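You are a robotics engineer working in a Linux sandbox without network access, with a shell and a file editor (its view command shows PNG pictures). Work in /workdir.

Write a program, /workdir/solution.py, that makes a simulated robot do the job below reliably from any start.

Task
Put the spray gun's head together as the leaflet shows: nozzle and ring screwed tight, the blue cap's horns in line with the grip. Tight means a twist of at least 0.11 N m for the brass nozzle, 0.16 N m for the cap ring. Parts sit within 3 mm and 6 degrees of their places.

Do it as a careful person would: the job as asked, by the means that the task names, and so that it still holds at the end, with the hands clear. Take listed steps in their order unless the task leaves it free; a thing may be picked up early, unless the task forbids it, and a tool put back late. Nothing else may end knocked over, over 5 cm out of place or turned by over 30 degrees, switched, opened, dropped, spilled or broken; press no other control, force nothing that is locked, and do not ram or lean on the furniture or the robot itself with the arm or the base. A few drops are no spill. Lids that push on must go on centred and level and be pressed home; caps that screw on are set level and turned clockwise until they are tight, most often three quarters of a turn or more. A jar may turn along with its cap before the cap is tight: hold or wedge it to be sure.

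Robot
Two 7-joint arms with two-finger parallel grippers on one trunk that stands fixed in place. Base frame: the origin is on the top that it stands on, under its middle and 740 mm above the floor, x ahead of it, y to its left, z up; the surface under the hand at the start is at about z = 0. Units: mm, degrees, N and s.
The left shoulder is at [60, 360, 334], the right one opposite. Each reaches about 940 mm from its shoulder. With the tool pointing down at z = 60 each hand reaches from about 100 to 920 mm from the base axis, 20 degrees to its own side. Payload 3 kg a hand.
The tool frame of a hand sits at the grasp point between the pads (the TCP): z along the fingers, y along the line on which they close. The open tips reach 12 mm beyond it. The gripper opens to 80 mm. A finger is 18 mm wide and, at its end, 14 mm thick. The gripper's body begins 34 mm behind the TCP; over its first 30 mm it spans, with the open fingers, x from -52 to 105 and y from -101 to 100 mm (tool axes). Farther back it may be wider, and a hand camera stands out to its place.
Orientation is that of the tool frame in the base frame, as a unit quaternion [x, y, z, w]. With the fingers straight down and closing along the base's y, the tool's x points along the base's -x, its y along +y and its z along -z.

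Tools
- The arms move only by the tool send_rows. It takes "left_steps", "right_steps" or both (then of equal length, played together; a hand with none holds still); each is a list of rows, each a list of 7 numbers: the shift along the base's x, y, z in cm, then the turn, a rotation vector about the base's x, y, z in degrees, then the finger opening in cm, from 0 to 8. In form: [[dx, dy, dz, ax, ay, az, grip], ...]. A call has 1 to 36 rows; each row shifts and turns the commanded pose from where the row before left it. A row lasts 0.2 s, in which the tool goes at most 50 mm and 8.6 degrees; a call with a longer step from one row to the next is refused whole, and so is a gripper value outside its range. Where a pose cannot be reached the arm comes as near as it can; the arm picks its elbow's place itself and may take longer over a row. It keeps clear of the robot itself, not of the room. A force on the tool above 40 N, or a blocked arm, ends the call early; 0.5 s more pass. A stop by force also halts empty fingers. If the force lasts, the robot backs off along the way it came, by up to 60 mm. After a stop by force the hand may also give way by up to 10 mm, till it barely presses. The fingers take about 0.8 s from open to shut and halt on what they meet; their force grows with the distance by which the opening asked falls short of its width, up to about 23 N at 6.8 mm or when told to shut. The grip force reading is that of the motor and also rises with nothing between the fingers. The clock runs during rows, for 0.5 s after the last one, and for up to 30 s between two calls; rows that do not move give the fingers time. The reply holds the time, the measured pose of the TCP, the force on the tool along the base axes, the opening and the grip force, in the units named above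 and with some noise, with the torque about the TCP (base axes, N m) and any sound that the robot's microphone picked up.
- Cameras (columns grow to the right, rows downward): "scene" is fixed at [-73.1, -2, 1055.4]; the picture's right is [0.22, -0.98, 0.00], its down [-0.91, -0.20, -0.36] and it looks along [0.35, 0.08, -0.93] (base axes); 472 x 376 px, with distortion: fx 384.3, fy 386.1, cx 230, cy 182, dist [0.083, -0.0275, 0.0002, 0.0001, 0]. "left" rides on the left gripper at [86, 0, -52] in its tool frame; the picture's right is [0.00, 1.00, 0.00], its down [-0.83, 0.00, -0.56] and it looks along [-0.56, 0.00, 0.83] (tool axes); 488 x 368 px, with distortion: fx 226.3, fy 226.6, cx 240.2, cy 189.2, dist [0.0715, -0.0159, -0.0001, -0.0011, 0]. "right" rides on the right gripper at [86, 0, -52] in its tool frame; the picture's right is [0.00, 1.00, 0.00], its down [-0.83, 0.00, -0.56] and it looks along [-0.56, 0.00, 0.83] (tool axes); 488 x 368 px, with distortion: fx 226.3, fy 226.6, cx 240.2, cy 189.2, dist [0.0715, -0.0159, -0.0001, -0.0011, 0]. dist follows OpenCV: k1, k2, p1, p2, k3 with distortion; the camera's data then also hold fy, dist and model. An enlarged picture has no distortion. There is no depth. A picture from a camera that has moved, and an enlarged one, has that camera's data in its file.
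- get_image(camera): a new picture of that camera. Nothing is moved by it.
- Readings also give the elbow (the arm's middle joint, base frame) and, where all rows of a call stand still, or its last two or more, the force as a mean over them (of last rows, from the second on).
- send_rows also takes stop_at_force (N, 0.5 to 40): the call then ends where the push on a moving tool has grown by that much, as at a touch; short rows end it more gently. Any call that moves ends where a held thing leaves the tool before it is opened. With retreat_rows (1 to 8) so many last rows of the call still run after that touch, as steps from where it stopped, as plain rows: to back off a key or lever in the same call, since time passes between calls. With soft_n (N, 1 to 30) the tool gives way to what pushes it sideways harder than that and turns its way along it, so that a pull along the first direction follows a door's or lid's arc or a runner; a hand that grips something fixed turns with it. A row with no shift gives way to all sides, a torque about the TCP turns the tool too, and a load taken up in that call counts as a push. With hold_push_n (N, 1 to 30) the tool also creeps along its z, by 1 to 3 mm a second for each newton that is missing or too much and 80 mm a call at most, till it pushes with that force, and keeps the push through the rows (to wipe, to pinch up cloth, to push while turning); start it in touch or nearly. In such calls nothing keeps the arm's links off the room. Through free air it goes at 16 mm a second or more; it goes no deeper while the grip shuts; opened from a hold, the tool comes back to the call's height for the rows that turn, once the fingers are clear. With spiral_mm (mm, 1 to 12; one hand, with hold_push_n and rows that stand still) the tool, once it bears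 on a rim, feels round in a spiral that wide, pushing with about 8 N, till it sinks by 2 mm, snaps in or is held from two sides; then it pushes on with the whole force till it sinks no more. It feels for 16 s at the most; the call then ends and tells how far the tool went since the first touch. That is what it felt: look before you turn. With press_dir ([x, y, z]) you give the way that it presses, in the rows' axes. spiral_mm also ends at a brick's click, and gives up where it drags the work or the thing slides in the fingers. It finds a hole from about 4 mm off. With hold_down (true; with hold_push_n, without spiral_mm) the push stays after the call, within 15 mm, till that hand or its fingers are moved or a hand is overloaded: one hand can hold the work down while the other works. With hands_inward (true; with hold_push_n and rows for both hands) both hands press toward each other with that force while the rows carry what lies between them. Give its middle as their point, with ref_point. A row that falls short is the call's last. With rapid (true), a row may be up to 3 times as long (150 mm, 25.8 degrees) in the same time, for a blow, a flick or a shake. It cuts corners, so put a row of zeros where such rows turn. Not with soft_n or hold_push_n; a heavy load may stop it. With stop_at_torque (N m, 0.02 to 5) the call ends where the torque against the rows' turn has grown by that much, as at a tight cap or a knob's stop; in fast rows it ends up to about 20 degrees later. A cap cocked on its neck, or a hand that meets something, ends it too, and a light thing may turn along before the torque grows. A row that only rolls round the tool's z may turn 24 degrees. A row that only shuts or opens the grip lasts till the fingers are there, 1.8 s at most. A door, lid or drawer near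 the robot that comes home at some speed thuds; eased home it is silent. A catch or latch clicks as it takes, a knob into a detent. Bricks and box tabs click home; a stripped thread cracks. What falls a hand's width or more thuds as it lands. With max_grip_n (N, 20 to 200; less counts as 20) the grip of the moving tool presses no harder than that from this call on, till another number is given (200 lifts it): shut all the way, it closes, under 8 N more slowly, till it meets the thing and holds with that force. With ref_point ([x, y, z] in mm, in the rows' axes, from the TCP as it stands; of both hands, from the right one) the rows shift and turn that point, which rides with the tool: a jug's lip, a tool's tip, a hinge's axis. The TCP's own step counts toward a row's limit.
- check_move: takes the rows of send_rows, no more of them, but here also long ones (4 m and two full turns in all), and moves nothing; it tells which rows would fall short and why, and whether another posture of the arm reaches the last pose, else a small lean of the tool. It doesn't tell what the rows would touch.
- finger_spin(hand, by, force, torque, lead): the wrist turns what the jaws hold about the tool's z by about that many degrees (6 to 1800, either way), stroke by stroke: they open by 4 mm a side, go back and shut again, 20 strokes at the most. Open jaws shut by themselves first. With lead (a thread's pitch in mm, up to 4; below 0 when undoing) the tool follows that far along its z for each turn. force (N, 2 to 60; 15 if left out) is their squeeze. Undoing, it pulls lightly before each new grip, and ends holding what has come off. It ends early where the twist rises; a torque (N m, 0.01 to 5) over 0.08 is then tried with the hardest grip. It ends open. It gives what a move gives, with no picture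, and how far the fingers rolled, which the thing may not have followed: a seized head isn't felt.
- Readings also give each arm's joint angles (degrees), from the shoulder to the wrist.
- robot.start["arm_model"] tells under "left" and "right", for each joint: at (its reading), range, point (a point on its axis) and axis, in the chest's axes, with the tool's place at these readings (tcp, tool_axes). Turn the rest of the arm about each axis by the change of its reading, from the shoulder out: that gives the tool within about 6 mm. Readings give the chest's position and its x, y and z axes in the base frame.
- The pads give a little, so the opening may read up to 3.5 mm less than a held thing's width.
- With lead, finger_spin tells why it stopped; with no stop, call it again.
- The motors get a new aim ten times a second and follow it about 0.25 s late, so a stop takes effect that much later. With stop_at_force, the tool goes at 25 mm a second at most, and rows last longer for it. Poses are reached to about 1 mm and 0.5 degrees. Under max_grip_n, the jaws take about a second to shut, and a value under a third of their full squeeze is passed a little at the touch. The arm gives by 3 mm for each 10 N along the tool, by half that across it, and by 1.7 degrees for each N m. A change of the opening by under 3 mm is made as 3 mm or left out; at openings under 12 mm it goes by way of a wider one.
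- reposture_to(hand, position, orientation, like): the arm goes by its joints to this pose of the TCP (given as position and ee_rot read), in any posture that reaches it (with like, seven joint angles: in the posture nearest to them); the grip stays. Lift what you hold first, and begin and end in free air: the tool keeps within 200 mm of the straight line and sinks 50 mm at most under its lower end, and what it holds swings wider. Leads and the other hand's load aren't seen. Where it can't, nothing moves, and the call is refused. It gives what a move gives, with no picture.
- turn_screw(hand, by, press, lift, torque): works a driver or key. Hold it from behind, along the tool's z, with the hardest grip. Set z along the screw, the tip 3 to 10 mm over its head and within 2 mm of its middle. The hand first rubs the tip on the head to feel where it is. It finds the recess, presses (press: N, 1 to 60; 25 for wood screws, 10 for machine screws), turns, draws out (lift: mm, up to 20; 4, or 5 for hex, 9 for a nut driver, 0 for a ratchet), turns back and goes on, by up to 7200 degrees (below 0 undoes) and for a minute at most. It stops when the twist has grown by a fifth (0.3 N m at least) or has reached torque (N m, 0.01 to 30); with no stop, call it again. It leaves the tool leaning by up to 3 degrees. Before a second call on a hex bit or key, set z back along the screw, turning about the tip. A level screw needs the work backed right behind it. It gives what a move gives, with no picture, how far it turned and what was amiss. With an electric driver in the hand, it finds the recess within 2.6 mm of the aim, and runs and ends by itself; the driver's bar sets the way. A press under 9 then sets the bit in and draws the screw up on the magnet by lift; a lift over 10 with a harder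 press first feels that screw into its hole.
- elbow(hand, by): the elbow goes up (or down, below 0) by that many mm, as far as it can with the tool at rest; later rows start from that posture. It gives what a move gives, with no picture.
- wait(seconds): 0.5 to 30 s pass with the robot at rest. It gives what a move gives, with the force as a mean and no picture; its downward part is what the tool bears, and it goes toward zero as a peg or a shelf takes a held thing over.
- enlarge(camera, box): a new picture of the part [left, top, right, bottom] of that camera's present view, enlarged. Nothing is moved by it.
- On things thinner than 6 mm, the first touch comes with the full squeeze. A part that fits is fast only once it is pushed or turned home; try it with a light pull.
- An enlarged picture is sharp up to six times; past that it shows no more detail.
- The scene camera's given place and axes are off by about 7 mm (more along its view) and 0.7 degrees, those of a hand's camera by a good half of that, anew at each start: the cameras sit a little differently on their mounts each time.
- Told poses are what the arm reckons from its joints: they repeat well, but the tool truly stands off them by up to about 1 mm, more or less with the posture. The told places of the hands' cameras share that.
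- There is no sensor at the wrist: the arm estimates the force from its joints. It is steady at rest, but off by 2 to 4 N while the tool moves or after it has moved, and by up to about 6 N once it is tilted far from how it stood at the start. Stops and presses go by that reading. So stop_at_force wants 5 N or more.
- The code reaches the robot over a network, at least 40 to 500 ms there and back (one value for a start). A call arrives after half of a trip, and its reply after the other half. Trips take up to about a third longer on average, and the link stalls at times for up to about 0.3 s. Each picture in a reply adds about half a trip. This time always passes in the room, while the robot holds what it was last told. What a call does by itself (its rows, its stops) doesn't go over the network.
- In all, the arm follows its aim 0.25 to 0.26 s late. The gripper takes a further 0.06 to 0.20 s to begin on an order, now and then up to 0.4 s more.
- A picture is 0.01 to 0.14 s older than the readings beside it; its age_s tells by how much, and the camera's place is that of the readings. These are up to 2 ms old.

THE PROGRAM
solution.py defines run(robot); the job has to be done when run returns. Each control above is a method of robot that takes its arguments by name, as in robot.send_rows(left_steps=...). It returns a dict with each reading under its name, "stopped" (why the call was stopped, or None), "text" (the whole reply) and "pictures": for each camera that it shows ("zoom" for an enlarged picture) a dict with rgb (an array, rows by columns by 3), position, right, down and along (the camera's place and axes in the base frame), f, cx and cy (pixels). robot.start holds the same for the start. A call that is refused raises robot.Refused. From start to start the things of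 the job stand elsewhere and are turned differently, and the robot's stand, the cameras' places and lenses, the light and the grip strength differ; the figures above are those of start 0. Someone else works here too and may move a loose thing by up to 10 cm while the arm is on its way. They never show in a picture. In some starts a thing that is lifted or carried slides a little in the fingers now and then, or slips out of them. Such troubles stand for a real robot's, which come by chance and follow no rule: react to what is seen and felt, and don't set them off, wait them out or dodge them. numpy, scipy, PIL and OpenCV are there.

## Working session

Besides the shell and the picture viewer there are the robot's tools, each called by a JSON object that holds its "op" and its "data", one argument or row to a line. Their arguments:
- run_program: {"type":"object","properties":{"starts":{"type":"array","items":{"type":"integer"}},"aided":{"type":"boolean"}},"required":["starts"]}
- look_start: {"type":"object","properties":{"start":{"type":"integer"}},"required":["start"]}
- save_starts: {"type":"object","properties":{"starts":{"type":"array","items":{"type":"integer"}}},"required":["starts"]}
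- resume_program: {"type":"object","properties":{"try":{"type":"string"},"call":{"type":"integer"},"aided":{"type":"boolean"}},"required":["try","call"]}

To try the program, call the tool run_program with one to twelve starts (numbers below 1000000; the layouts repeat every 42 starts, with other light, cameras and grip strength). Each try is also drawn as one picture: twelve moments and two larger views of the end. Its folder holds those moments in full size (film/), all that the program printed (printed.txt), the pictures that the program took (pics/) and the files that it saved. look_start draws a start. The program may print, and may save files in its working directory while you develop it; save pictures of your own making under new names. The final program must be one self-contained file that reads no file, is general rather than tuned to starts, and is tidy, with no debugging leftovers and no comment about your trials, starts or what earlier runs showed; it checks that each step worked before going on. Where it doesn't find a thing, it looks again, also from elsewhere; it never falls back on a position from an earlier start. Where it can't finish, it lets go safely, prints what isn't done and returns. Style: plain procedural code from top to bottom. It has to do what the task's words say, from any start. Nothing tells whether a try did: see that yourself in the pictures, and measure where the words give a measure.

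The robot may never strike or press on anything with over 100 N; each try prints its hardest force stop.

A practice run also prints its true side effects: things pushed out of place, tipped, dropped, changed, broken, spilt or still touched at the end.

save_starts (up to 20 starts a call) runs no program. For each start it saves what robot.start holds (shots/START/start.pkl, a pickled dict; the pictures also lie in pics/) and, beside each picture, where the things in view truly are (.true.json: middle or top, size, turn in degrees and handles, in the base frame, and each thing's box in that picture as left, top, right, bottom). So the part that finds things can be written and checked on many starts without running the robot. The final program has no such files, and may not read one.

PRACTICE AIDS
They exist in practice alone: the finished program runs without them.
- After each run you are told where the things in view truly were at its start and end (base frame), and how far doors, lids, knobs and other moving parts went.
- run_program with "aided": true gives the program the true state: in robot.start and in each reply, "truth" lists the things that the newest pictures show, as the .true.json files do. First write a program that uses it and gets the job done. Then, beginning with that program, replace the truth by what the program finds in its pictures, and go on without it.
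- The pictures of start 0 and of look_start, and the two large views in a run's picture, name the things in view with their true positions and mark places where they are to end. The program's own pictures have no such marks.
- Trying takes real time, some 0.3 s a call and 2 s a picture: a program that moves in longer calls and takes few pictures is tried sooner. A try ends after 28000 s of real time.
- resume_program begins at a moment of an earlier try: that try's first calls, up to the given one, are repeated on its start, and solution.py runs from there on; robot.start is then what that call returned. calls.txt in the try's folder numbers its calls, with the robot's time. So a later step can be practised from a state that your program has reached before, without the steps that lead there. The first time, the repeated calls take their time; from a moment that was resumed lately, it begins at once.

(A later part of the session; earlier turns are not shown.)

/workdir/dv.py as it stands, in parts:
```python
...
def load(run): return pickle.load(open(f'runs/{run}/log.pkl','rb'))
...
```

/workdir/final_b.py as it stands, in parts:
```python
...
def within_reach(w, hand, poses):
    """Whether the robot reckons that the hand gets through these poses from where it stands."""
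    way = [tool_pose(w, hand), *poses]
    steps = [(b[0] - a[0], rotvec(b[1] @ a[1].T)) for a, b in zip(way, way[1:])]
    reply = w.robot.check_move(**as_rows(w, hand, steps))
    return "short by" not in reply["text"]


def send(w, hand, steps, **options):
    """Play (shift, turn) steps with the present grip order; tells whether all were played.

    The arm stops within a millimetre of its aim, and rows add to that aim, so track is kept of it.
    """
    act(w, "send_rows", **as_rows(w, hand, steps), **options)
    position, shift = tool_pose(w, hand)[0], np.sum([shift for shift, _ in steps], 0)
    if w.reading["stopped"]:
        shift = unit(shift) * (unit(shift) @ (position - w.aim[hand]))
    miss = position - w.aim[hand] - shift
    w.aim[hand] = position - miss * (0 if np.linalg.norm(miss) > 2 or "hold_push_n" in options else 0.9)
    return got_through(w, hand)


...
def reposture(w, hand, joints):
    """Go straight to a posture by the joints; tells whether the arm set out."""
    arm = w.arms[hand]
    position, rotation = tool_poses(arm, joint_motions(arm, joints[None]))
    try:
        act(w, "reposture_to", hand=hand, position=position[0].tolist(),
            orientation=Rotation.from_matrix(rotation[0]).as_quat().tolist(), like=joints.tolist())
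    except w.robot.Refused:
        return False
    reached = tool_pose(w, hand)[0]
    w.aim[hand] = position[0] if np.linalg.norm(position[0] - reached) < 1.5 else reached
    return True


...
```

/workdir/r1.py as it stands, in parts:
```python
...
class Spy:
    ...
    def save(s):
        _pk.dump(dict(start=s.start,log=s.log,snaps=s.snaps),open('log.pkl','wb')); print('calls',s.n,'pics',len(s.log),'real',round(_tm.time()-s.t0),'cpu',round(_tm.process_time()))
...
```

View /workdir/runs/051_start191/film.png

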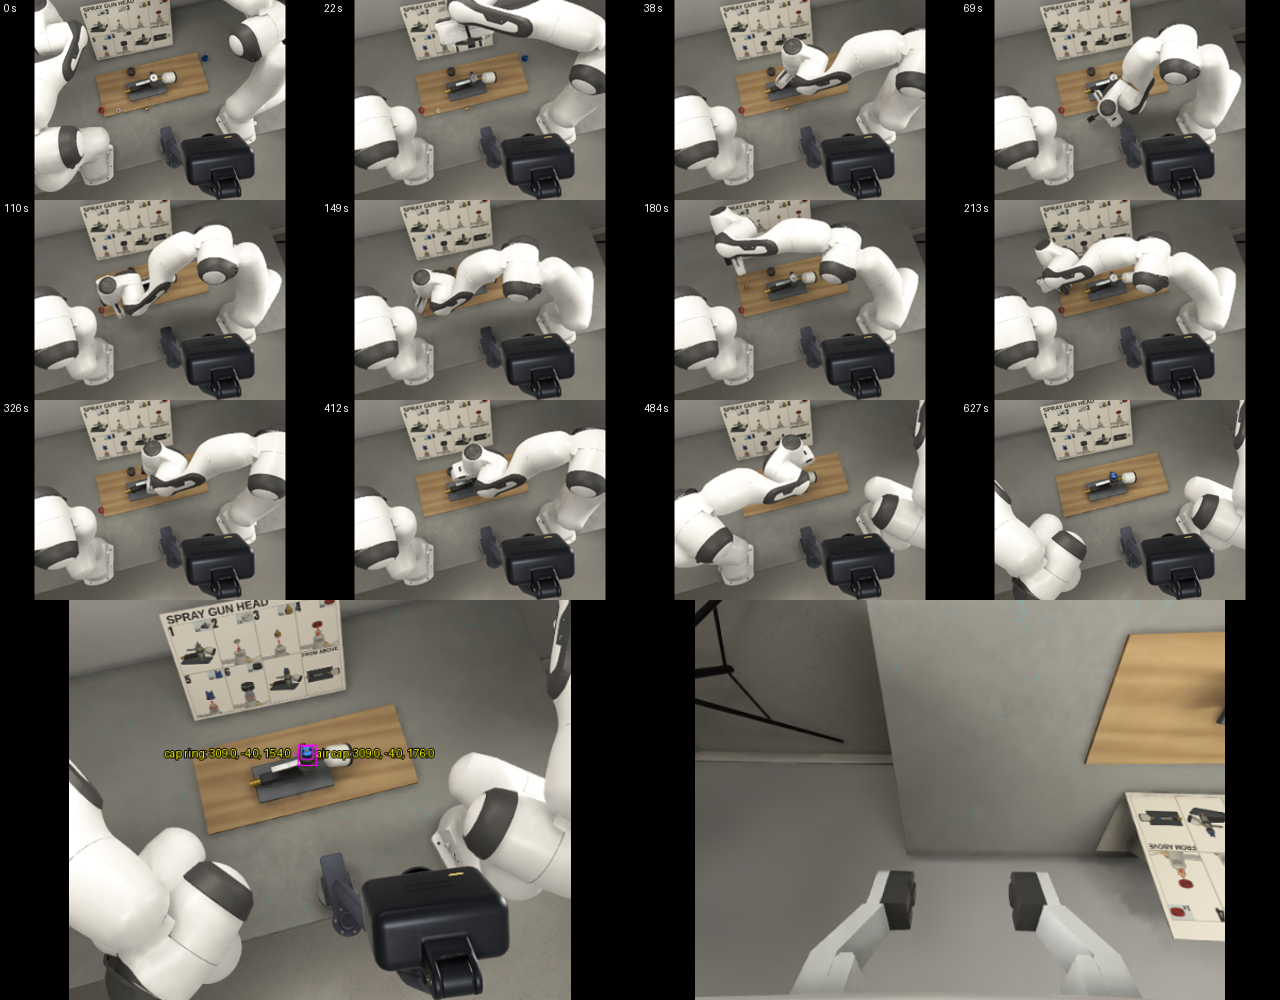

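```bash
cd /workdir; ls runs/051_start191 runs/051_start191/pics | head -40; head -5 runs/051_start191/calls.txt | cut -c1-400; grep -n -i "torque\|spin" runs/051_start191/calls.txt | cut -c1-300 | head -40; sed -n '/^THREADS/,$p' solution.py
```

```text
runs/051_start191:
calls.txt
film
film.png
pics
printed.txt
solution.py

runs/051_start191/pics:
000_left.json
000_left.png
000_right.json
000_right.png
000_scene.json
000_scene.png
002_left.json
002_left.png
003_right.json
003_right.png
004_zoom.json
004_zoom.png
005_zoom.json
005_zoom.png
006_zoom.json
006_zoom.png
007_zoom.json
007_zoom.png
011_right.json
011_right.png
012_zoom.json
012_zoom.png
013_zoom.json
013_zoom.png
014_zoom.json
014_zoom.png
015_zoom.json
015_zoom.png
016_zoom.json
016_zoom.png
017_zoom.json
1 1.6 s wait
2 1.6 s get_image
3 1.7 s get_image
4 1.8 s enlarge
5 1.8 s enlarge
134:134 296.1 s finger_spin
140:140 325.9 s finger_spin
146:146 342.2 s finger_spin
237:237 564.7 s finger_spin
243:243 596.6 s finger_spin
249:249 615.9 s finger_spin
THREADS = {"nozzle": SimpleNamespace(pitch=1.0, snug=0.13, tight=0.18), "ring": SimpleNamespace(pitch=1.5, snug=0.19, tight=0.27)}
ROOM_TO_ROLL = (0, -40, 0, 40, 0)
EMPTY_GRIP = 12 * EZ, DOWN


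def over_head(w, held, level, yaw):
    """The tool pose that has the held part on the head's axis, at this level and turned by yaw."""
    return compose(compose(w.gun, (EZ * level, turn(EZ * yaw))), inverse(held))


def head_options(w, hand, held, level, yaws, rolls=ROOM_TO_ROLL, costs=0.0):
    """Arm options for bringing a held part down the head's axis, with room to roll the hand there."""
    return reach_options(w, hand, [[over_head(w, held, w.stack_top + 40, yaw)]
                                   + [over_head(w, held, level, yaw + roll) for roll in rolls] for yaw in yaws], costs)


def choose_fitters(w):
    """Note which hands can work at the head, each with what it costs over the better one."""
    costs = {hand: option.cost for hand in HANDS for option in head_options(w, hand, EMPTY_GRIP, 0, range(0, 360, 30))[:1]}
    if not costs:
        raise Trouble("no hand gets to the gun's head")
    w.fitters = {hand: (cost - min(costs.values())) / 2 for hand, cost in costs.items()}


def near_head(w, hand):
    offset = tool_pose(w, hand)[0] - w.gun[0]
    return np.hypot(*offset[:2]) < 30 and offset[2] < 130


def hand_over_head(w, name, anew=False):
    """Have an open hand stand straight over the head; returns it."""
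    hand = next((hand for hand in HANDS if near_head(w, hand)), None)
    if anew or not hand:
        options = [option for hand in w.fitters for option in head_options(w, hand, EMPTY_GRIP, 0, range(0, 360, 30))]
        option = take_option(w, options)
        if not option:
            raise Setback("no hand gets to the head")
        hand = option.hand
    if abs(w.grip[hand] - 2 * GRIP_ZONES[name][0] - 11) > 3:
        set_grip(w, hand, 2 * GRIP_ZONES[name][0] + 11)
    position, rotation = tool_pose(w, hand)
    height = w.gun[0][2] + w.stack_top + 22
    if position[2] < height - 8:
        slide(w, hand, EZ * (height - position[2]), rest=1)
    pose = np.r_[w.gun[0][:2], height], swing(rotation[:, 2], -EZ) @ rotation
    if np.linalg.norm(pose[0] - tool_pose(w, hand)[0]) > 8 or angle(rotation[:, 2], -EZ) > 1.5:
        slide_to(w, hand, pose, rest=1)
    return hand


def level_of(w, name):
    return w.seated[name][0][2]


def sits_well(w, name):
    pose = w.seated[name]
    return HOME[name] - 2.2 < pose[0][2] < SET_ON[name] + 2.2 and np.hypot(*pose[0][:2]) < 2.2 and tilt_of(pose) < 5


def note_seated(w, name, pose):
    """Note the part's pose on the head, or with no pose that it is off."""
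    w.seated.pop(name, None)
    if pose:
        w.seated[name] = pose
    w.stack_top = max([27.0] + [level_of(w, part) + SHAPES[part].height for part in w.seated])
    w.stack_radius = max([6.0] + [SHAPES[part].radius for part in w.seated])


def look_at_head(w, name):
    """See with an open hand whether and how the part sits on the head, from another side too if need be."""
    for anew in (False, True):
        hand = hand_over_head(w, name, anew)
        view = close_view(w, hand, [w.gun[0] - 10 * EZ, w.gun[0] + EZ * (w.stack_top + 5)], 26)
        pose = find_head(w, view, but=name) and find_on_gun(w, view, name)
        if pose:
            break
        w.failures.append((hand, (w.gun[0] + EMPTY_GRIP[0], tool_pose(w, hand)[1])))
    note_seated(w, name, pose)
    if pose and sits_well(w, name):
        straight = swing(pose[1][:, 2], EZ) @ pose[1]
        note_seated(w, name, (EZ * (pose[0][2] if name in THREADS else HOME[name]), straight))
    return bool(pose)


def line_up(w, hand, name, yaw):
    """Bring the held part just over the head by sight; returns its pose in the tool, or None if that fails at this yaw."""
    for _ in range(4):
        held, view = look_at_held(w, hand, name, [w.gun[0]])
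        if not held or angle(held[1][:, 2], -EZ) > 16:
            raise Setback("it sits askew in the fingers")
        if not find_head(w, view, (SHAPES[name], compose(view.tool, held))):
            break
        aim = over_head(w, held, w.stack_top + 4, yaw)
        near = np.linalg.norm(aim[0] - tool_pose(w, hand)[0]) < 3
        if not slide_to(w, hand, aim, step=12, rest=1):
            break
        if near:
            return held
    return None


def lower_on(w, hand, name, held, yaw, search_width):
    """Lower the lined-up part onto the head, feeling round for its way if it bears on a rim; tells whether it went on."""
    def level():
        return local(compose(tool_pose(w, hand), held)[0], w.gun)[2]

    entered = max(SET_ON[name] + 1.2, ENTRY[name] - 6)
    slide_to(w, hand, over_head(w, held, SET_ON[name] - 1.5, yaw), step=4, stop_at_force=6)
    if level() > entered:
        send(w, hand, [STILL] * 4, hold_push_n=5, spiral_mm=search_width)
    if level() > entered:
        slide(w, hand, EZ * (w.stack_top + 8 - level()), step=12, rest=1)
        return False
    return True


def set_on(w, hand, name):
    """Take the held part to the gun, lower it onto the head and let go."""
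    yaws, yaw = np.arange(0, 360, 20), None
    rolls, costs = ((0,), 10.0 * (yaws % 180 > 0)) if name == "cap" else (ROOM_TO_ROLL, 0.0)
    for search_width in (2, 3, 3, 4):
        if yaw is None:
            option = take_option(w, head_options(w, hand, w.held[hand], SET_ON[name], yaws, rolls, costs))
            if not option:
                raise Setback("the hand does not get it to the gun")
            yaw = yaws[option.index]
        held = line_up(w, hand, name, yaw)
        if not held:
            w.failures.append((hand, option.pose))
            yaw = None
        elif lower_on(w, hand, name, held, yaw, search_width):
            set_grip(w, hand, width_of(w, hand) + 11)
            note_seated(w, name, (EZ * SET_ON[name], np.eye(3)))
            return
    raise Setback("it does not go on")


def reach_round(w, name):
    """Lower an open hand round the part on the head; returns the hand."""
    hand = hand_over_head(w, name)
    middle = middle_of(name, compose(w.gun, w.seated[name]))
    goal = middle + EZ * (TURNING_HEIGHT[name] - SHAPES[name].height / 2), tool_pose(w, hand)[1]
    slide_to(w, hand, (np.r_[goal[0][:2], tool_pose(w, hand)[0][2]], goal[1]))
    slide_to(w, hand, goal, step=8, stop_at_force=10)
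    if tool_pose(w, hand)[0][2] > goal[0][2] + 2.5:
        raise Setback("the fingers do not get round it on the head")
    return hand


def take_off(w, name):
    """Lift a part that sits badly off the head again; returns the hand."""
    hand = reach_round(w, name)
    width = 2 * GRIP_ZONES[name][0]
    if not close_on(w, hand, name, compose(w.gun, w.seated[name]), width - 4, width + 2):
        lift_hand(w, hand, 70)
        park(w, hand)
        note_seated(w, name, None)
        raise Setback("the fingers do not get hold of it on the head")
    level = level_of(w, name)
    note_seated(w, name, None)
    slide(w, hand, EZ * (w.stack_top + 25 - level), step=8, rest=1, stop_at_force=20)
    return hand


def turn_part(w, name, by, torque):
    """Turn a threaded part and look at it afterwards; tells whether the twist rose to the torque."""
    hand = reach_round(w, name)
    act(w, "finger_spin", hand=hand, by=by, force=15, torque=torque, lead=float(np.sign(by)) * THREADS[name].pitch)
    twisted = "twist" in (w.reading["stopped"] or "")
    w.aim[hand] = tool_pose(w, hand)[0]
    set_grip(w, hand, 2 * GRIP_ZONES[name][0] + 11)
    if not look_at_head(w, name):
        raise Setback("it is no longer on the head")
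    return twisted


def screw_tight(w, name):
    """Run the part down its thread till it is home and the twist rises, and pull it tight; tells whether that worked."""
    idle = 0
    while idle < 3:
        before = level_of(w, name)
        twisted = turn_part(w, name, 1800, THREADS[name].snug)
        if twisted and level_of(w, name) < HOME[name] + 1.2:
            for _ in range(3):
                if turn_part(w, name, 90, THREADS[name].tight):
                    break
            return True
        idle += level_of(w, name) > before - 0.4
    return False


def unscrew(w, name):
    """Turn a threaded part back till it rises no more."""
    for _ in range(4):
        before = level_of(w, name)
        turn_part(w, name, -540, 2 * THREADS[name].tight)
        if not before + 0.5 < level_of(w, name) < SET_ON[name] - 0.4:
            return


def horn_error(w):
    """By how much the cap's horns are turned out of line with the gun's grip."""
    rotation = w.seated["cap"][1]
    return (np.degrees(np.arctan2(rotation[1, 0], rotation[0, 0])) + 90) % 180 - 90


def align_horns(w):
    """Turn the cap on the head till its horns are in line with the grip; tells whether they are."""
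    for _ in range(8):
        error = horn_error(w)
        if abs(error) < 1.8:
            break
        hand = reach_round(w, "cap")
        set_grip(w, hand, 0)
        turned = slide_to(w, hand, (w.aim[hand], turn(-EZ * np.clip(error, -35, 35)) @ tool_pose(w, hand)[1]), rest=2)
        set_grip(w, hand, 2 * GRIP_ZONES["cap"][0] + 11)
        if not turned:
            hand_over_head(w, "cap")
            hand_over_head(w, "cap", anew=True)
        if not look_at_head(w, "cap"):
            raise Setback("the cap is no longer on the head")
    return abs(horn_error(w)) < 3.5


def tighten_ring(w):
    """Screw the ring tight with the horns in line, slackening it again if it has dragged the cap round."""
    for _ in range(3):
        if not screw_tight(w, "ring"):
            return False
        if not look_at_head(w, "cap"):
            raise Trouble("the cap does not show under the ring")
        if abs(horn_error(w)) < 3.2:
            return True
        turn_part(w, "ring", -120, 2 * THREADS["ring"].tight)
        align_horns(w)
    screw_tight(w, "ring")
    raise Trouble("the horns do not stay in line with the grip")


def make_fast(w, name):
    """Do what a part needs once it is on the head; tells whether that worked."""
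    if name == "nozzle":
        return screw_tight(w, name)
    if name == "cap":
        return align_horns(w)
    return name != "ring" or tighten_ring(w)


# ---------------------------------------------------------------- the job

def get_clear(w, name):
    """After a setback: lift the hands off the work and give up what is no longer known."""
    for hand in HANDS:
        if hand in w.held and not holding(w, hand):
            w.last_seen[name] = tool_pose(w, hand)[0]
            set_grip(w, hand, 2 * SHAPES[name].radius + 14)
        if near_head(w, hand):
            slide(w, hand, EZ * max(w.gun[0][2] + w.stack_top + 45 - tool_pose(w, hand)[0][2], 0), step=12, stop_at_force=20)
    forget(w, name)


def locate(w, name):
    """Find a part whose place is not known, on the head or about the board."""
    at_head = name in w.seated or any(near_head(w, hand) for hand in HANDS)
    if not (at_head and look_at_head(w, name) or search(w, name) or look_at_head(w, name)):
        raise Trouble(f"the {name} is not to be seen")


def fit_part(w, name):
    """Get the part onto the head and make it fast, by as many changes of grip and new beginnings as that takes."""
    setbacks = []
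    for _ in range(32):
        try:
            for hand in list(w.held):
                set_down(w, hand, name)
            if name not in w.parts:
                locate(w, name)
            if name in w.seated and sits_well(w, name) and make_fast(w, name):
                return
            if name in w.seated and name in THREADS and level_of(w, name) < SET_ON[name] + 2.2:
                unscrew(w, name)
            hand, ready = (take_off(w, name), True) if name in w.seated else take_up(w, name)
            if ready:
                set_on(w, hand, name)
        except Setback as setback:
            print(f"The {name}: {setback}. Beginning again.")
            get_clear(w, name)
            setbacks.append(str(setback))
            if setbacks.count(str(setback)) > 8:
                break
    raise Trouble(f"the {name} could not be put on")


def stand_back(w, name):
    """Put down what is still held, and take the hands away from the work."""
    for hand in HANDS:
        try:
            if holding(w, hand):
                set_down(w, hand, name)
        except Setback:
            if holding(w, hand):
                slide(w, hand, -EZ * tool_pose(w, hand)[0][2], stop_at_force=6)
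        if hand in w.held or w.grip[hand] == 0:
            set_grip(w, hand, width_of(w, hand) + 12)
        if tool_pose(w, hand)[0][2] < 300:
            lift_hand(w, hand, 60)
            park(w, hand)


def run(robot):
    w = make_world(robot)
    to_do = list(ORDER)
    try:
        for hand in HANDS:
            calibrate_camera(w, hand)
        survey(w)
        choose_fitters(w)
        for name in ORDER:
            fit_part(w, name)
            to_do.remove(name)
        print("The head is together: nozzle and ring are tight, and the horns are in line with the grip.")
    except (Trouble, Setback, robot.Refused) as trouble:
        print(f"Stopping: {trouble}. Not done: {', '.join(to_do)}.")
    stand_back(w, to_do[0] if to_do else None)
```

```bash
cd /workdir && cat > v30.py <<'E'
import sys,glob,os,re
from PIL import Image,ImageDraw
runs=sorted(glob.glob(f'runs/{sys.argv[1]}_start*'))
S=210
M=Image.new('RGB',(S*6,S*((len(runs)+2)//3)))
for i,r in enumerate(runs):
    calls=[l.split() for l in open(r+'/calls.txt')]
    sp=[int(c[0]) for c in calls if c[-1]=='finger_spin']
    groups=[[sp[0]]]
    for s in sp[1:]:
        (groups[-1].append(s) if s-groups[-1][-1]<25 else groups.append([s]))
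    zs=sorted(int(os.path.basename(p)[:3]) for p in glob.glob(r+'/pics/*_zoom.png'))
    print(r,groups)
    for k,g in enumerate((groups[0],groups[-1])):
        z=min([z for z in zs if z>g[-1]],default=zs[-1])
        im=Image.open(f'{r}/pics/{z:03d}_zoom.png').convert('RGB'); im.thumbnail((S,S))
        ImageDraw.Draw(im).text((2,2),r[-3:]+f' #{z}',fill=(255,255,0))
        M.paste(im,(S*((i%3)*2+k),S*(i//3)))
M.save('v.png')
E
python3 v30.py 051; ls runs/044_start171; python3 - <<'E'
import pickle,glob
for f in sorted(glob.glob('/workdir/runs/044_start17[13]/log.pkl')):
    L=pickle.load(open(f,'rb'))
    print(type(L),len(L))
    for e in L:
        s=str(e)
        if 'finger_spin' in s[:200]:
            print(s[:900]); print()
    break
E
```

```text
runs/051_start182 [[105, 111], [201, 207, 213]]
runs/051_start183 [[95, 101, 107], [185, 191]]
runs/051_start184 [[116, 123], [234, 240, 246]]
runs/051_start185 [[167, 173, 179], [259, 265, 271, 280, 295, 301]]
runs/051_start186 [[133, 139], [272, 278]]
runs/051_start187 [[84, 90, 96], [180, 186, 192]]
runs/051_start188 [[134, 140, 146], [222, 228, 234]]
runs/051_start189 [[137, 143], [236, 242, 248]]
runs/051_start190 [[87, 93], [191, 197]]
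runs/051_start191 [[134, 140, 146], [237, 243, 249]]
runs/051_start192 [[130, 136, 142], [278, 284, 290]]
runs/051_start193 [[145, 151], [300, 306, 312]]
calls.txt
dbg.txt
film
film.png
log.pkl
pics
printed.txt
solution.py
<class 'dict'> 3
```

View /workdir/v.png

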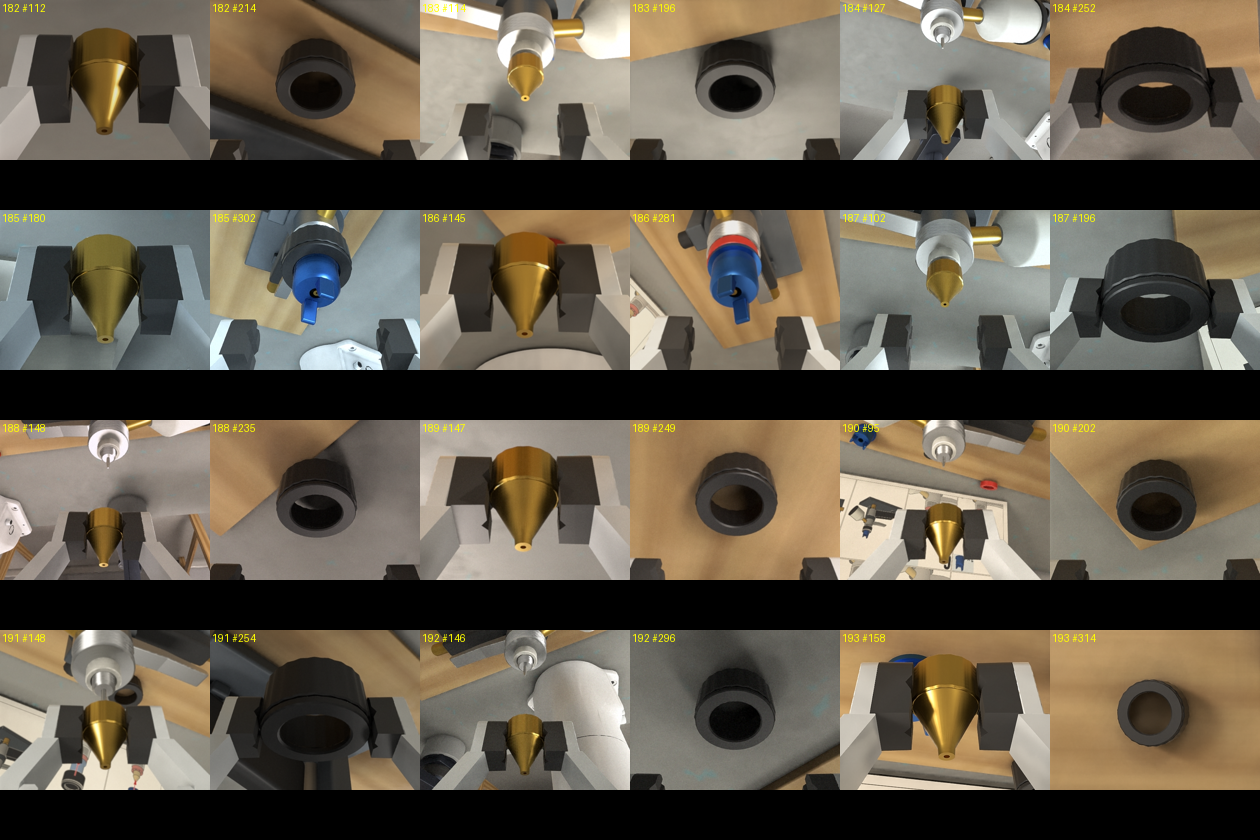

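```bash
cd /workdir && cat > v30.py <<'E'
import sys,glob,os,re
from PIL import Image,ImageDraw
runs=sorted(glob.glob(f'runs/{sys.argv[1]}_start*'))
W,H=240,180
M=Image.new('RGB',(W*6,H*((len(runs)+1)//2)))
for i,r in enumerate(runs):
    calls=[l.split() for l in open(r+'/calls.txt')]
    sp=[int(c[0]) for c in calls if c[-1]=='finger_spin']
    en=[int(c[0]) for c in calls if c[-1]=='enlarge']
    groups=[[sp[0]]]
    for s in sp[1:]:
        (groups[-1].append(s) if s-groups[-1][-1]<25 else groups.append([s]))
    zs=sorted(glob.glob(r+'/pics/*_zoom.png'))
    print(r,len(en),len(zs))
    picks=[min(j for j,e in enumerate(en) if e>groups[0][-1]), max(j for j,e in enumerate(en) if e<groups[-1][0])-1, len(en)-1]
    for k,j in enumerate(picks):
        im=Image.open(zs[j]).convert('RGB'); im.thumbnail((W,H))
        ImageDraw.Draw(im).text((2,2),r[-3:],fill=(255,0,255))
        M.paste(im,(W*((i%2)*3+k),H*(i//2)))
M.save('v.png')
E
python3 v30.py 051; grep -h -i "spin\|twist" runs/044_start171/dbg.txt | cut -c1-400 | head -20
```

```text
runs/051_start182 52 52
runs/051_start183 52 52
runs/051_start184 65 65
runs/051_start185 71 71
runs/051_start186 74 74
runs/051_start187 48 48
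runs/051_start188 59 59
runs/051_start189 68 68
runs/051_start190 51 51
runs/051_start191 65 65
runs/051_start192 64 64
runs/051_start193 76 76
  [135] 313.6 finger l {'by': 1800, 'force': 15, 'torque': 0.13, 'lead': 1.0} p[259.9, 45.0, 173.4] F[-0.3, 0.1, 0.6] T[-0.05, 0.1, 0.1] w29.9/0.0 q[52, -13, 6, 161, 2, 32, -122] the twist at the wrist rose to the torque asked for ['fingers rolled: 135.0', 'strokes: 3', 'stopped: the twist at the wrist rose to the torque asked for']
  [153] 386.8 finger l {'by': 90, 'force': 15, 'torque': 0.18, 'lead': 1.0} p[259.7, 44.8, 172.1] F[0.3, -0.3, 0.3] T[-0.03, -0.04, 0.04] w29.4/0.1 q[52, -13, 6, 161, 3, 31, -121] the twist at the wrist rose to the torque asked for ['fingers rolled: 45.0', 'strokes: 2', 'stopped: the twist at the wrist rose to the torque asked for']
  [242] 623.0 finger l {'by': 1800, 'force': 15, 'torque': 0.19, 'lead': 1.5} p[259.0, 44.1, 163.2] F[-0.8, 0.1, -0.9] T[0.01, 0.07, 0.1] w64.7/0.0 q[44, -12, 14, 161, 7, 30, -68] the twist at the wrist rose to the torque asked for ['fingers rolled: 111.0', 'strokes: 3', 'stopped: the twist at the wrist rose to the torque asked for']
  [248] 642.1 finger l {'by': 90, 'force': 15, 'torque': 0.27, 'lead': 1.5} p[258.9, 44.1, 164.3] F[0.5, 0.3, -0.7] T[-0.07, -0.02, 0.0] w66.3/0.0 q[45, -12, 14, 161, 7, 30, -70] the twist at the wrist rose to the torque asked for ['fingers rolled: 1.0', 'strokes: 2', 'stopped: the twist at the wrist rose to the torque asked for']
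```

View /workdir/v.png

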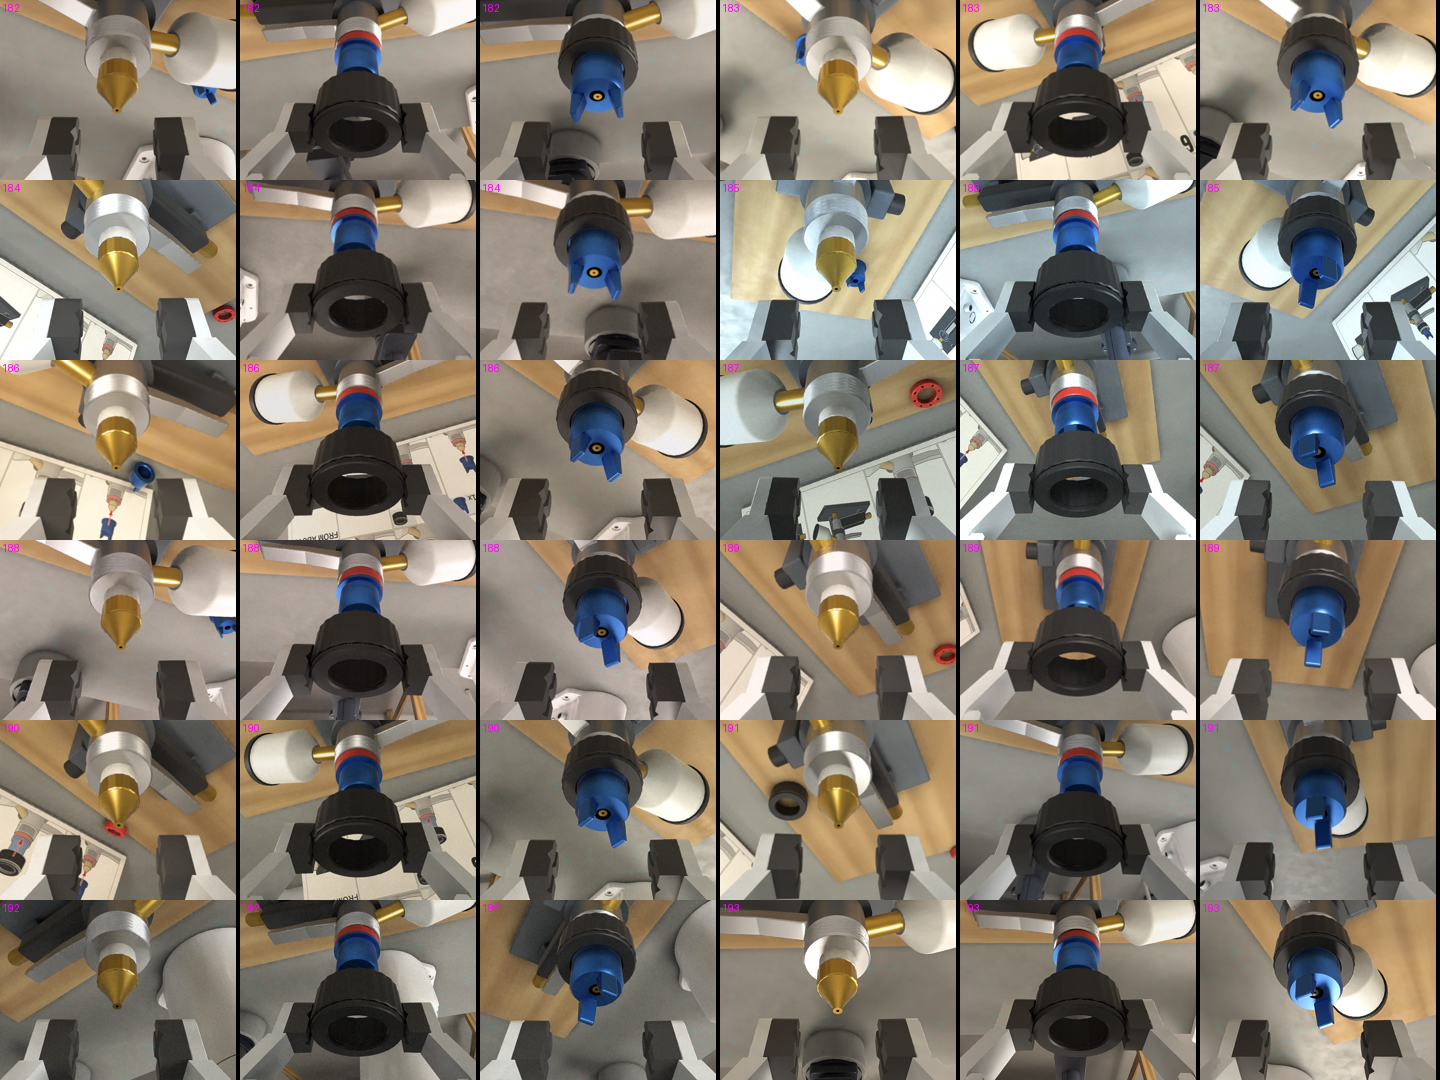

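{"op": "run_program", "data": {
  "starts": [194,195,196,197,198,199,200,201,202,203,204,205],
  "aided": false
}}

```text
start 194: the program ran to its end; ended at 536 s after 198 calls; force stops 0; side effects: none; picture: runs/052_start194/film.png
truly, at the start (base frame, mm): nozzle seal middle [226.0, 265.0, 14.0], turned -84.0 degrees; air baffle middle [376.0, 312.0, 14.0], turned 37.0 degrees; air cap middle [371.0, -80.0, 27.0], turned -144.0 degrees; brass nozzle middle [157.0, -193.0, 10.0], turned 142.0 degrees; cap ring middle [169.0, -40.0, 20.0], turned -21.0 degrees; spray gun leaflet middle [546.0, 6.0, 133.0], turned -93.0 degrees; spray gun middle [260.0, 63.0, 93.0], turned -90.0 degrees; spray gun work board middle [280.0, 50.0, 5.0], turned -90.0 degrees
truly, at the end (base frame, mm): air baffle middle [261.0, 45.0, 154.0], turned 38.0 degrees; air cap middle [260.0, 44.0, 176.0], turned 91.0 degrees; brass nozzle middle [260.0, 45.0, 170.0], turned -95.0 degrees; cap ring middle [260.0, 45.0, 154.0], turned -61.0 degrees
The cap: it is not where it was seen. Beginning again.
The head is together: nozzle and ring are tight, and the horns are in line with the grip.

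start 195: the program ran to its end; ended at 587 s after 211 calls; force stops 0; side effects: none; picture: runs/052_start195/film.png
truly, at the start (base frame, mm): air baffle middle [418.0, 262.0, 14.0], turned 117.0 degrees; air cap middle [197.0, 118.0, 22.0], turned 104.0 degrees; brass nozzle middle [196.0, 187.0, 9.0], turned -44.0 degrees; cap ring middle [283.0, -156.0, 20.0], turned 36.0 degrees; spray gun leaflet middle [580.0, 51.0, 133.0], turned -93.0 degrees
truly, at the end (base frame, mm): air baffle middle [310.0, 94.0, 154.0], turned 146.0 degrees; air cap middle [310.0, 95.0, 176.0], turned 90.0 degrees; brass nozzle middle [310.0, 95.0, 170.0], turned -137.0 degrees; cap ring middle [310.0, 95.0, 154.0], turned 85.0 degrees
The head is together: nozzle and ring are tight, and the horns are in line with the grip.

start 196: the program ran to its end; ended at 594 s after 234 calls; force stops 0; side effects: none; picture: runs/052_start196/film.png
truly, at the start (base frame, mm): nozzle seal middle [195.0, 143.0, 5.0], turned -70.0 degrees; air baffle middle [351.0, 324.0, 14.0], turned 113.0 degrees; air cap middle [405.0, 135.0, 27.0], turned 33.0 degrees; brass nozzle middle [203.0, 16.0, 9.0], turned 172.0 degrees; cap ring middle [399.0, -235.0, 19.0], turned 160.0 degrees; spray gun leaflet middle [580.0, 23.0, 133.0], turned -87.0 degrees; spray gun middle [310.0, 63.0, 93.0], turned -90.0 degrees
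truly, at the end (base frame, mm): air cap middle [311.0, 44.0, 176.0], turned -89.0 degrees; brass nozzle middle [310.0, 45.0, 170.0], turned -36.0 degrees; cap ring middle [310.0, 45.0, 154.0], turned -112.0 degrees
The head is together: nozzle and ring are tight, and the horns are in line with the grip.

start 197: the program ran to its end; ended at 553 s after 222 calls; force stops 0; side effects: none; picture: runs/052_start197/film.png
truly, at the start (base frame, mm): nozzle seal middle [75.0, 189.0, 5.0], turned -156.0 degrees; air baffle middle [258.0, 231.0, 14.0], turned 0.0 degrees; air cap middle [383.0, 171.0, 27.0], turned -51.0 degrees; brass nozzle middle [164.0, -209.0, 18.0], turned -113.0 degrees; cap ring middle [292.0, -153.0, 20.0], turned 61.0 degrees; spray gun leaflet middle [539.0, 95.0, 133.0], turned -86.0 degrees
truly, at the end (base frame, mm): nozzle seal middle [260.0, 46.0, 153.0], turned 122.0 degrees; air baffle middle [259.0, 45.0, 154.0], turned 2.0 degrees; air cap middle [260.0, 46.0, 176.0], turned 88.0 degrees; brass nozzle middle [260.0, 45.0, 170.0], turned -57.0 degrees; cap ring middle [260.0, 45.0, 154.0], turned 105.0 degrees
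The baffle: it is not where it was seen. Beginning again.
The head is together: nozzle and ring are tight, and the horns are in line with the grip.

start 198: the program ran to its end; ended at 578 s after 251 calls; force stops 1, the hardest at 40 N; side effects: none; picture: runs/052_start198/film.png
truly, at the start (base frame, mm): air baffle middle [442.0, 241.0, 14.0], turned -155.0 degrees; air cap middle [262.0, -237.0, 27.0], turned -150.0 degrees; brass nozzle middle [202.0, -274.0, 9.0], turned -15.0 degrees; cap ring middle [331.0, -285.0, 18.0], turned -167.0 degrees; spray gun leaflet middle [606.0, -51.0, 133.0], turned -91.0 degrees; spray gun middle [310.0, 13.0, 93.0], turned -90.0 degrees
truly, at the end (base frame, mm): nozzle seal middle [310.0, -6.0, 153.0], turned 9.0 degrees; air baffle middle [310.0, -6.0, 154.0], turned -145.0 degrees; air cap middle [310.0, -6.0, 176.0], turned -90.0 degrees; brass nozzle middle [310.0, -5.0, 170.0], turned -64.0 degrees; cap ring middle [310.0, -5.0, 154.0], turned -80.0 degrees
The baffle: the fingers did not get round it. Beginning again.
The head is together: nozzle and ring are tight, and the horns are in line with the grip.

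start 199: the program ran to its end; ended at 736 s after 257 calls; force stops 0; side effects: none; picture: runs/052_start199/film.png
truly, at the start (base frame, mm): nozzle seal middle [159.0, 213.0, 10.0], turned 27.0 degrees; air baffle middle [155.0, 77.0, 10.0], turned -36.0 degrees; air cap middle [257.0, -208.0, 27.0], turned -25.0 degrees; brass nozzle middle [198.0, -148.0, 18.0], turned 35.0 degrees; cap ring middle [219.0, -274.0, 20.0], turned 116.0 degrees; spray gun leaflet middle [531.0, -10.0, 133.0], turned -85.0 degrees
truly, at the end (base frame, mm): nozzle seal middle [260.0, -5.0, 153.0], turned 77.0 degrees; air baffle middle [260.0, -6.0, 154.0], turned 177.0 degrees; air cap middle [260.0, -5.0, 176.0], turned 89.0 degrees; brass nozzle middle [260.0, -5.0, 170.0], turned -14.0 degrees; cap ring middle [260.0, -5.0, 154.0], turned -120.0 degrees
The nozzle: the fingers did not get round it. Beginning again.
The head is together: nozzle and ring are tight, and the horns are in line with the grip.

start 200: the program ran to its end; ended at 516 s after 206 calls; force stops 0; side effects: none; picture: runs/052_start200/film.png
truly, at the start (base frame, mm): nozzle seal middle [228.0, 329.0, 14.0], turned -109.0 degrees; air baffle middle [209.0, 165.0, 11.0], turned 141.0 degrees; air cap middle [384.0, -134.0, 27.0], turned 175.0 degrees; brass nozzle middle [333.0, -93.0, 18.0], turned 24.0 degrees; cap ring middle [202.0, 14.0, 16.0], turned -134.0 degrees; spray gun leaflet middle [588.0, 39.0, 133.0], turned -95.0 degrees; spray gun middle [310.0, 113.0, 93.0], turned -90.0 degrees
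truly, at the end (base frame, mm): air cap middle [310.0, 95.0, 176.0], turned 91.0 degrees; cap ring middle [310.0, 95.0, 154.0], turned 161.0 degrees
The head is together: nozzle and ring are tight, and the horns are in line with the grip.

start 201: the program ran to its end; ended at 670 s after 280 calls; force stops 0; side effects: none; picture: runs/052_start201/film.png
truly, at the start (base frame, mm): nozzle seal middle [206.0, 198.0, 9.0], turned -90.0 degrees; air baffle middle [301.0, 374.0, 14.0], turned 48.0 degrees; air cap middle [255.0, -53.0, 27.0], turned 97.0 degrees; brass nozzle middle [233.0, 16.0, 18.0], turned -115.0 degrees; cap ring middle [221.0, -157.0, 20.0], turned -128.0 degrees; spray gun leaflet middle [607.0, 47.0, 133.0], turned -87.0 degrees
truly, at the end (base frame, mm): air cap middle [310.0, 95.0, 176.0], turned 90.0 degrees; brass nozzle middle [310.0, 95.0, 170.0], turned 100.0 degrees; cap ring middle [310.0, 95.0, 154.0], turned -124.0 degrees
The seal: it has slipped out of the fingers. Beginning again.
The head is together: nozzle and ring are tight, and the horns are in line with the grip.

start 202: the program ran to its end; ended at 625 s after 236 calls; force stops 0; side effects: none; picture: runs/052_start202/film.png
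truly, at the start (base frame, mm): nozzle seal middle [219.0, 201.0, 14.0], turned 129.0 degrees; air baffle middle [320.0, 371.0, 14.0], turned 167.0 degrees; air cap middle [327.0, -66.0, 27.0], turned -74.0 degrees; brass nozzle middle [260.0, -43.0, 18.0], turned -119.0 degrees; cap ring middle [199.0, -81.0, 16.0], turned -175.0 degrees; spray gun leaflet middle [608.0, 95.0, 133.0], turned -95.0 degrees; spray gun middle [310.0, 113.0, 93.0], turned -90.0 degrees
truly, at the end (base frame, mm): air baffle middle [310.0, 95.0, 154.0], turned 125.0 degrees; air cap middle [309.0, 95.0, 176.0], turned -91.0 degrees; brass nozzle middle [309.0, 96.0, 170.0], turned -36.0 degrees; cap ring middle [309.0, 96.0, 154.0], turned -145.0 degrees
The ring: it is not where it was seen. Beginning again.
The head is together: nozzle and ring are tight, and the horns are in line with the grip.

start 203: the program ran to its end; ended at 633 s after 242 calls; force stops 0; side effects: none; picture: runs/052_start203/film.png
truly, at the start (base frame, mm): nozzle seal middle [136.0, 156.0, 5.0], turned -4.0 degrees; air baffle middle [453.0, 103.0, 11.0], turned 31.0 degrees; air cap middle [211.0, -281.0, 23.0], turned 58.0 degrees; brass nozzle middle [409.0, -300.0, 9.0], turned 69.0 degrees; cap ring middle [351.0, -274.0, 20.0], turned -23.0 degrees; spray gun leaflet middle [607.0, 16.0, 133.0], turned -92.0 degrees
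truly, at the end (base frame, mm): air cap middle [310.0, -6.0, 176.0], turned 91.0 degrees; brass nozzle middle [310.0, -5.0, 170.0], turned 66.0 degrees; cap ring middle [310.0, -5.0, 154.0], turned -113.0 degrees
The seal: it is not where it was seen. Beginning again.
The head is together: nozzle and ring are tight, and the horns are in line with the grip.

start 204: the program ran to its end; ended at 617 s after 247 calls; force stops 0; side effects: none; picture: runs/052_start204/film.png
truly, at the start (base frame, mm): nozzle seal middle [223.0, 198.0, 14.0], turned -132.0 degrees; air baffle middle [376.0, 188.0, 14.0], turned -54.0 degrees; air cap middle [383.0, -254.0, 27.0], turned 12.0 degrees; brass nozzle middle [288.0, -283.0, 18.0], turned -2.0 degrees; cap ring middle [220.0, -270.0, 17.0], turned 177.0 degrees; spray gun leaflet middle [593.0, -77.0, 133.0], turned -88.0 degrees; spray gun middle [310.0, 13.0, 93.0], turned -90.0 degrees
truly, at the end (base frame, mm): air baffle middle [310.0, -5.0, 154.0], turned -66.0 degrees; air cap middle [309.0, -6.0, 176.0], turned 93.0 degrees; brass nozzle middle [310.0, -5.0, 170.0], turned 156.0 degrees; cap ring middle [310.0, -5.0, 154.0], turned 129.0 degrees
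The cap: it is not where it was seen. Beginning again.
The cap: it has slipped out of the fingers. Beginning again.
The cap: it has slipped out of the fingers. Beginning again.
The head is together: nozzle and ring are tight, and the horns are in line with the grip.

start 205: the program ran to its end; ended at 496 s after 212 calls; force stops 0; side effects: none; picture: runs/052_start205/film.png
truly, at the start (base frame, mm): air baffle middle [224.0, -104.0, 14.0], turned 165.0 degrees; air cap middle [198.0, 19.0, 22.0], turned 118.0 degrees; cap ring middle [453.0, 30.0, 17.0], turned 81.0 degrees; spray gun leaflet middle [598.0, -109.0, 133.0], turned -88.0 degrees
truly, at the end (base frame, mm): air cap middle [310.0, -55.0, 176.0], turned -90.0 degrees; brass nozzle middle [310.0, -55.0, 170.0], turned -153.0 degrees; cap ring middle [310.0, -55.0, 154.0], turned 35.0 degrees
The seal: it is not where it was seen. Beginning again.
The head is together: nozzle and ring are tight, and the horns are in line with the grip.
```

```bash
cd /workdir; cmp solution.py final_b.py; grep -n -i "open(\|pickle\|truth\|import \|dbg\|debug\|trial\|earlier\|start [0-9]\|TODO" solution.py; echo; grep -n "^ *#" solution.py | cut -c1-170
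```

```text
7:import itertools
8:from types import SimpleNamespace
10:import cv2
11:import numpy as np
12:from scipy.sparse.csgraph import dijkstra
13:from scipy.spatial import ConvexHull
14:from scipy.spatial.transform import Rotation
1096:        trials = best + grid(*map(span, reach, step))
1097:        rotations = turn(trials[:, 2:] * EZ) @ turn(EY * LEAFLET_LEAN)
1098:        origins = (trials * [1, 1, 0])[:, None]
1104:        best = trials[scores.argmax()]

18:# How high a part's lower face is over the head's face: once it is set on, and once it is home.
21:# The height of a part's lower face at which it meets its tightest place on the way down.
23:# How far each may sit off its place on the head, sideways and in height.
26:# The tilts of a part's axis at which it lies still on a level surface.
41:# ---------------------------------------------------------------- geometry
85:# ---------------------------------------------------------------- arm and room model
105:# The room round the hand that the robot keeps free of its own feet.
217:# The gun's frame: origin in the middle of the head's face, y toward the grip.
225:# The leaflet's frame: origin in the middle of its lower edge, z up its face, x into it.
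230:# The studio lamp that hangs over the table's right end: its near lower corner in the board's frame, and its box.
374:        # An end that lies inside the margins may be left, as long as the way only gets freer from there.
426:# ---------------------------------------------------------------- shapes and their edges in a picture
486:# Edges of an open finger's pad that the hand's own camera sees; y counts from the pad's face.
490:# Boxes that cover a finger: half its width, from and to which y beyond the pad's face, from and to which z.
714:# ---------------------------------------------------------------- moving and taking pictures
999:# ---------------------------------------------------------------- finding things
1086:    # The lower edge, the two sides, and the lower edge's line beyond the corners, where no edge may show.
1434:# ---------------------------------------------------------------- choosing grips
1436:# Where the fingers may take a part: its radius there, and from which height to which.
1439:# From up to this tilt a part drops onto its lower face when it is let go.
1735:# ---------------------------------------------------------------- taking a part up and putting it down
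1843:# ---------------------------------------------------------------- working at the head
1845:# How far over a part's lower face the TCP stands to turn it on the head.
1847:# The threads: their pitch, and in N m the twist that ends the running down and that of the last pull.
2096:# ---------------------------------------------------------------- the job
```

```bash
cd /workdir && python3 v30.py 052 >/dev/null; cat runs/052_start198/printed.txt; awk '{printf "%s:%s:%s ", $1,$2,$4} END{print ""}' runs/052_start198/calls.txt | sed 's/send_rows/sr/g; s/enlarge/z/g; s/reposture_to/REP/g; s/check_move/ck/g; s/get_image/im/g'; ls runs/052_start198/film
```

```text
The baffle: the fingers did not get round it. Beginning again.
The head is together: nozzle and ring are tight, and the horns are in line with the grip.
1:1.6:wait 2:1.6:im 3:1.8:im 4:1.9:z 5:2.0:z 6:2.3:z 7:2.4:z 8:4.6:REP 9:6.4:REP 10:8.3:REP 11:8.3:im 12:9.8:z 13:9.9:z 14:10.1:z 15:10.8:z 16:11.2:z 17:11.7:z 18:15.7:z 19:18.8:REP 20:20.5:REP 21:21.7:sr 22:24.1:REP 23:26.4:REP 24:26.5:z 25:27.7:ck 26:28.5:sr 27:31.1:sr 28:32.2:sr 29:33.8:sr 30:33.9:z 31:36.3:REP 32:36.3:z 33:38.0:sr 34:38.1:z 35:39.4:sr 36:42.1:sr 37:43.1:wait 38:44.3:sr 39:45.5:sr 40:45.6:z 41:45.8:z 42:48.5:REP 43:49.7:sr 44:49.8:z 45:54.8:REP 46:54.9:im 47:55.0:z 48:55.5:z 49:59.6:z 50:62.3:REP 51:62.4:im 52:62.5:z 53:63.1:z 54:64.0:z 55:64.8:z 56:65.5:z 57:68.3:REP 58:70.2:REP 59:70.3:im 60:70.4:z 61:71.0:z 62:75.1:z 63:85.2:REP 64:87.1:REP 65:89.2:REP 66:90.4:sr 67:93.9:REP 68:96.2:REP 69:97.8:REP 70:99.4:REP 71:99.5:z 72:104.3:ck 73:105.3:sr 74:108.6:sr 75:109.6:sr 76:111.0:sr 77:111.0:z 78:124.5:REP 79:124.6:z 80:127.5:sr 81:128.5:sr 82:129.6:wait 83:130.9:sr 84:131.0:z 85:136.7:sr 86:139.1:REP 87:141.5:REP 88:141.6:z 89:145.9:ck 90:146.7:sr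 91:149.2:sr 92:150.4:sr 93:152.0:sr 94:152.1:z 95:159.2:REP 96:161.1:REP 97:161.2:z 98:164.0:sr 99:165.2:sr 100:166.2:wait 101:167.6:sr 102:167.7:z 103:171.4:REP 104:172.8:REP 105:172.9:z 106:175.1:ck 107:176.1:sr 108:178.6:sr 109:179.8:sr 110:181.4:sr 111:181.5:z 112:184.0:REP 113:184.1:z 114:185.9:sr 115:186.0:z 116:187.4:sr 117:189.4:sr 118:190.5:wait 119:191.5:sr 120:192.7:sr 121:193.7:sr 122:193.8:z 123:194.7:sr 124:196.5:sr 125:266.0:finger_spin 126:266.8:sr 127:268.0:sr 128:268.1:z 129:269.1:sr 130:271.1:sr 131:282.9:finger_spin 132:283.7:sr 133:284.9:sr 134:285.0:z 135:288.2:REP 136:290.2:REP 137:291.2:sr 138:304.2:sr 139:305.4:sr 140:308.1:REP 141:310.7:REP 142:310.8:z 143:311.9:ck 144:312.8:sr 145:315.4:sr 146:316.2:sr 147:316.9:sr 148:319.5:sr 149:323.2:REP 150:326.6:REP 151:326.6:im 152:326.8:z 153:327.4:z 154:331.9:z 155:332.9:z 156:333.9:z 157:334.8:z 158:338.8:REP 159:340.4:REP 160:346.5:REP 161:348.5:REP 162:351.0:REP 163:353.6:REP 164:355.2:REP 165:355.3:z 166:356.4:ck 167:357.2:sr 168:359.7:sr 169:361.6:sr 170:363.2:sr 171:363.3:z 172:365.4:REP 173:367.2:REP 174:367.3:z 175:369.1:sr 176:369.2:z 177:370.7:sr 178:372.6:sr 179:373.6:wait 180:377.7:sr 181:378.8:wait 182:379.8:sr 183:380.9:sr 184:381.0:z 185:386.4:REP 186:388.4:REP 187:390.1:REP 188:392.7:REP 189:393.9:sr 190:395.9:REP 191:398.4:REP 192:401.0:REP 193:401.1:z 194:407.1:ck 195:407.8:sr 196:410.5:sr 197:411.5:sr 198:413.8:sr 199:413.9:z 200:416.6:REP 201:416.7:z 202:419.0:sr 203:419.1:z 204:420.9:sr 205:423.4:sr 206:424.5:wait 207:425.5:sr 208:426.7:sr 209:426.8:z 210:431.4:REP 211:433.5:REP 212:434.7:sr 213:436.6:REP 214:438.4:REP 215:440.1:REP 216:440.1:z 217:441.7:ck 218:442.7:sr 219:445.3:sr 220:446.8:sr 221:448.3:sr 222:448.4:z 223:450.6:REP 224:452.4:REP 225:454.3:REP 226:454.4:z 227:456.7:sr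 228:456.8:z 229:458.6:sr 230:462.1:sr 231:463.2:wait 232:464.2:sr 233:465.4:sr 234:465.4:z 235:466.8:sr 236:469.3:sr 237:546.1:finger_spin 238:547.1:sr 239:548.5:sr 240:548.5:z 241:550.0:sr 242:552.6:sr 243:565.3:finger_spin 244:566.3:sr 245:567.6:sr 246:567.7:z 247:569.4:sr 248:569.5:z 249:573.7:sr 250:575.8:REP 251:577.6:REP 
00_0s.png
01_19s.png
02_42s.png
03_62s.png
04_85s.png
05_111s.png
06_146s.png
07_189s.png
08_304s.png
09_360s.png
10_447s.png
11_578s.png
```

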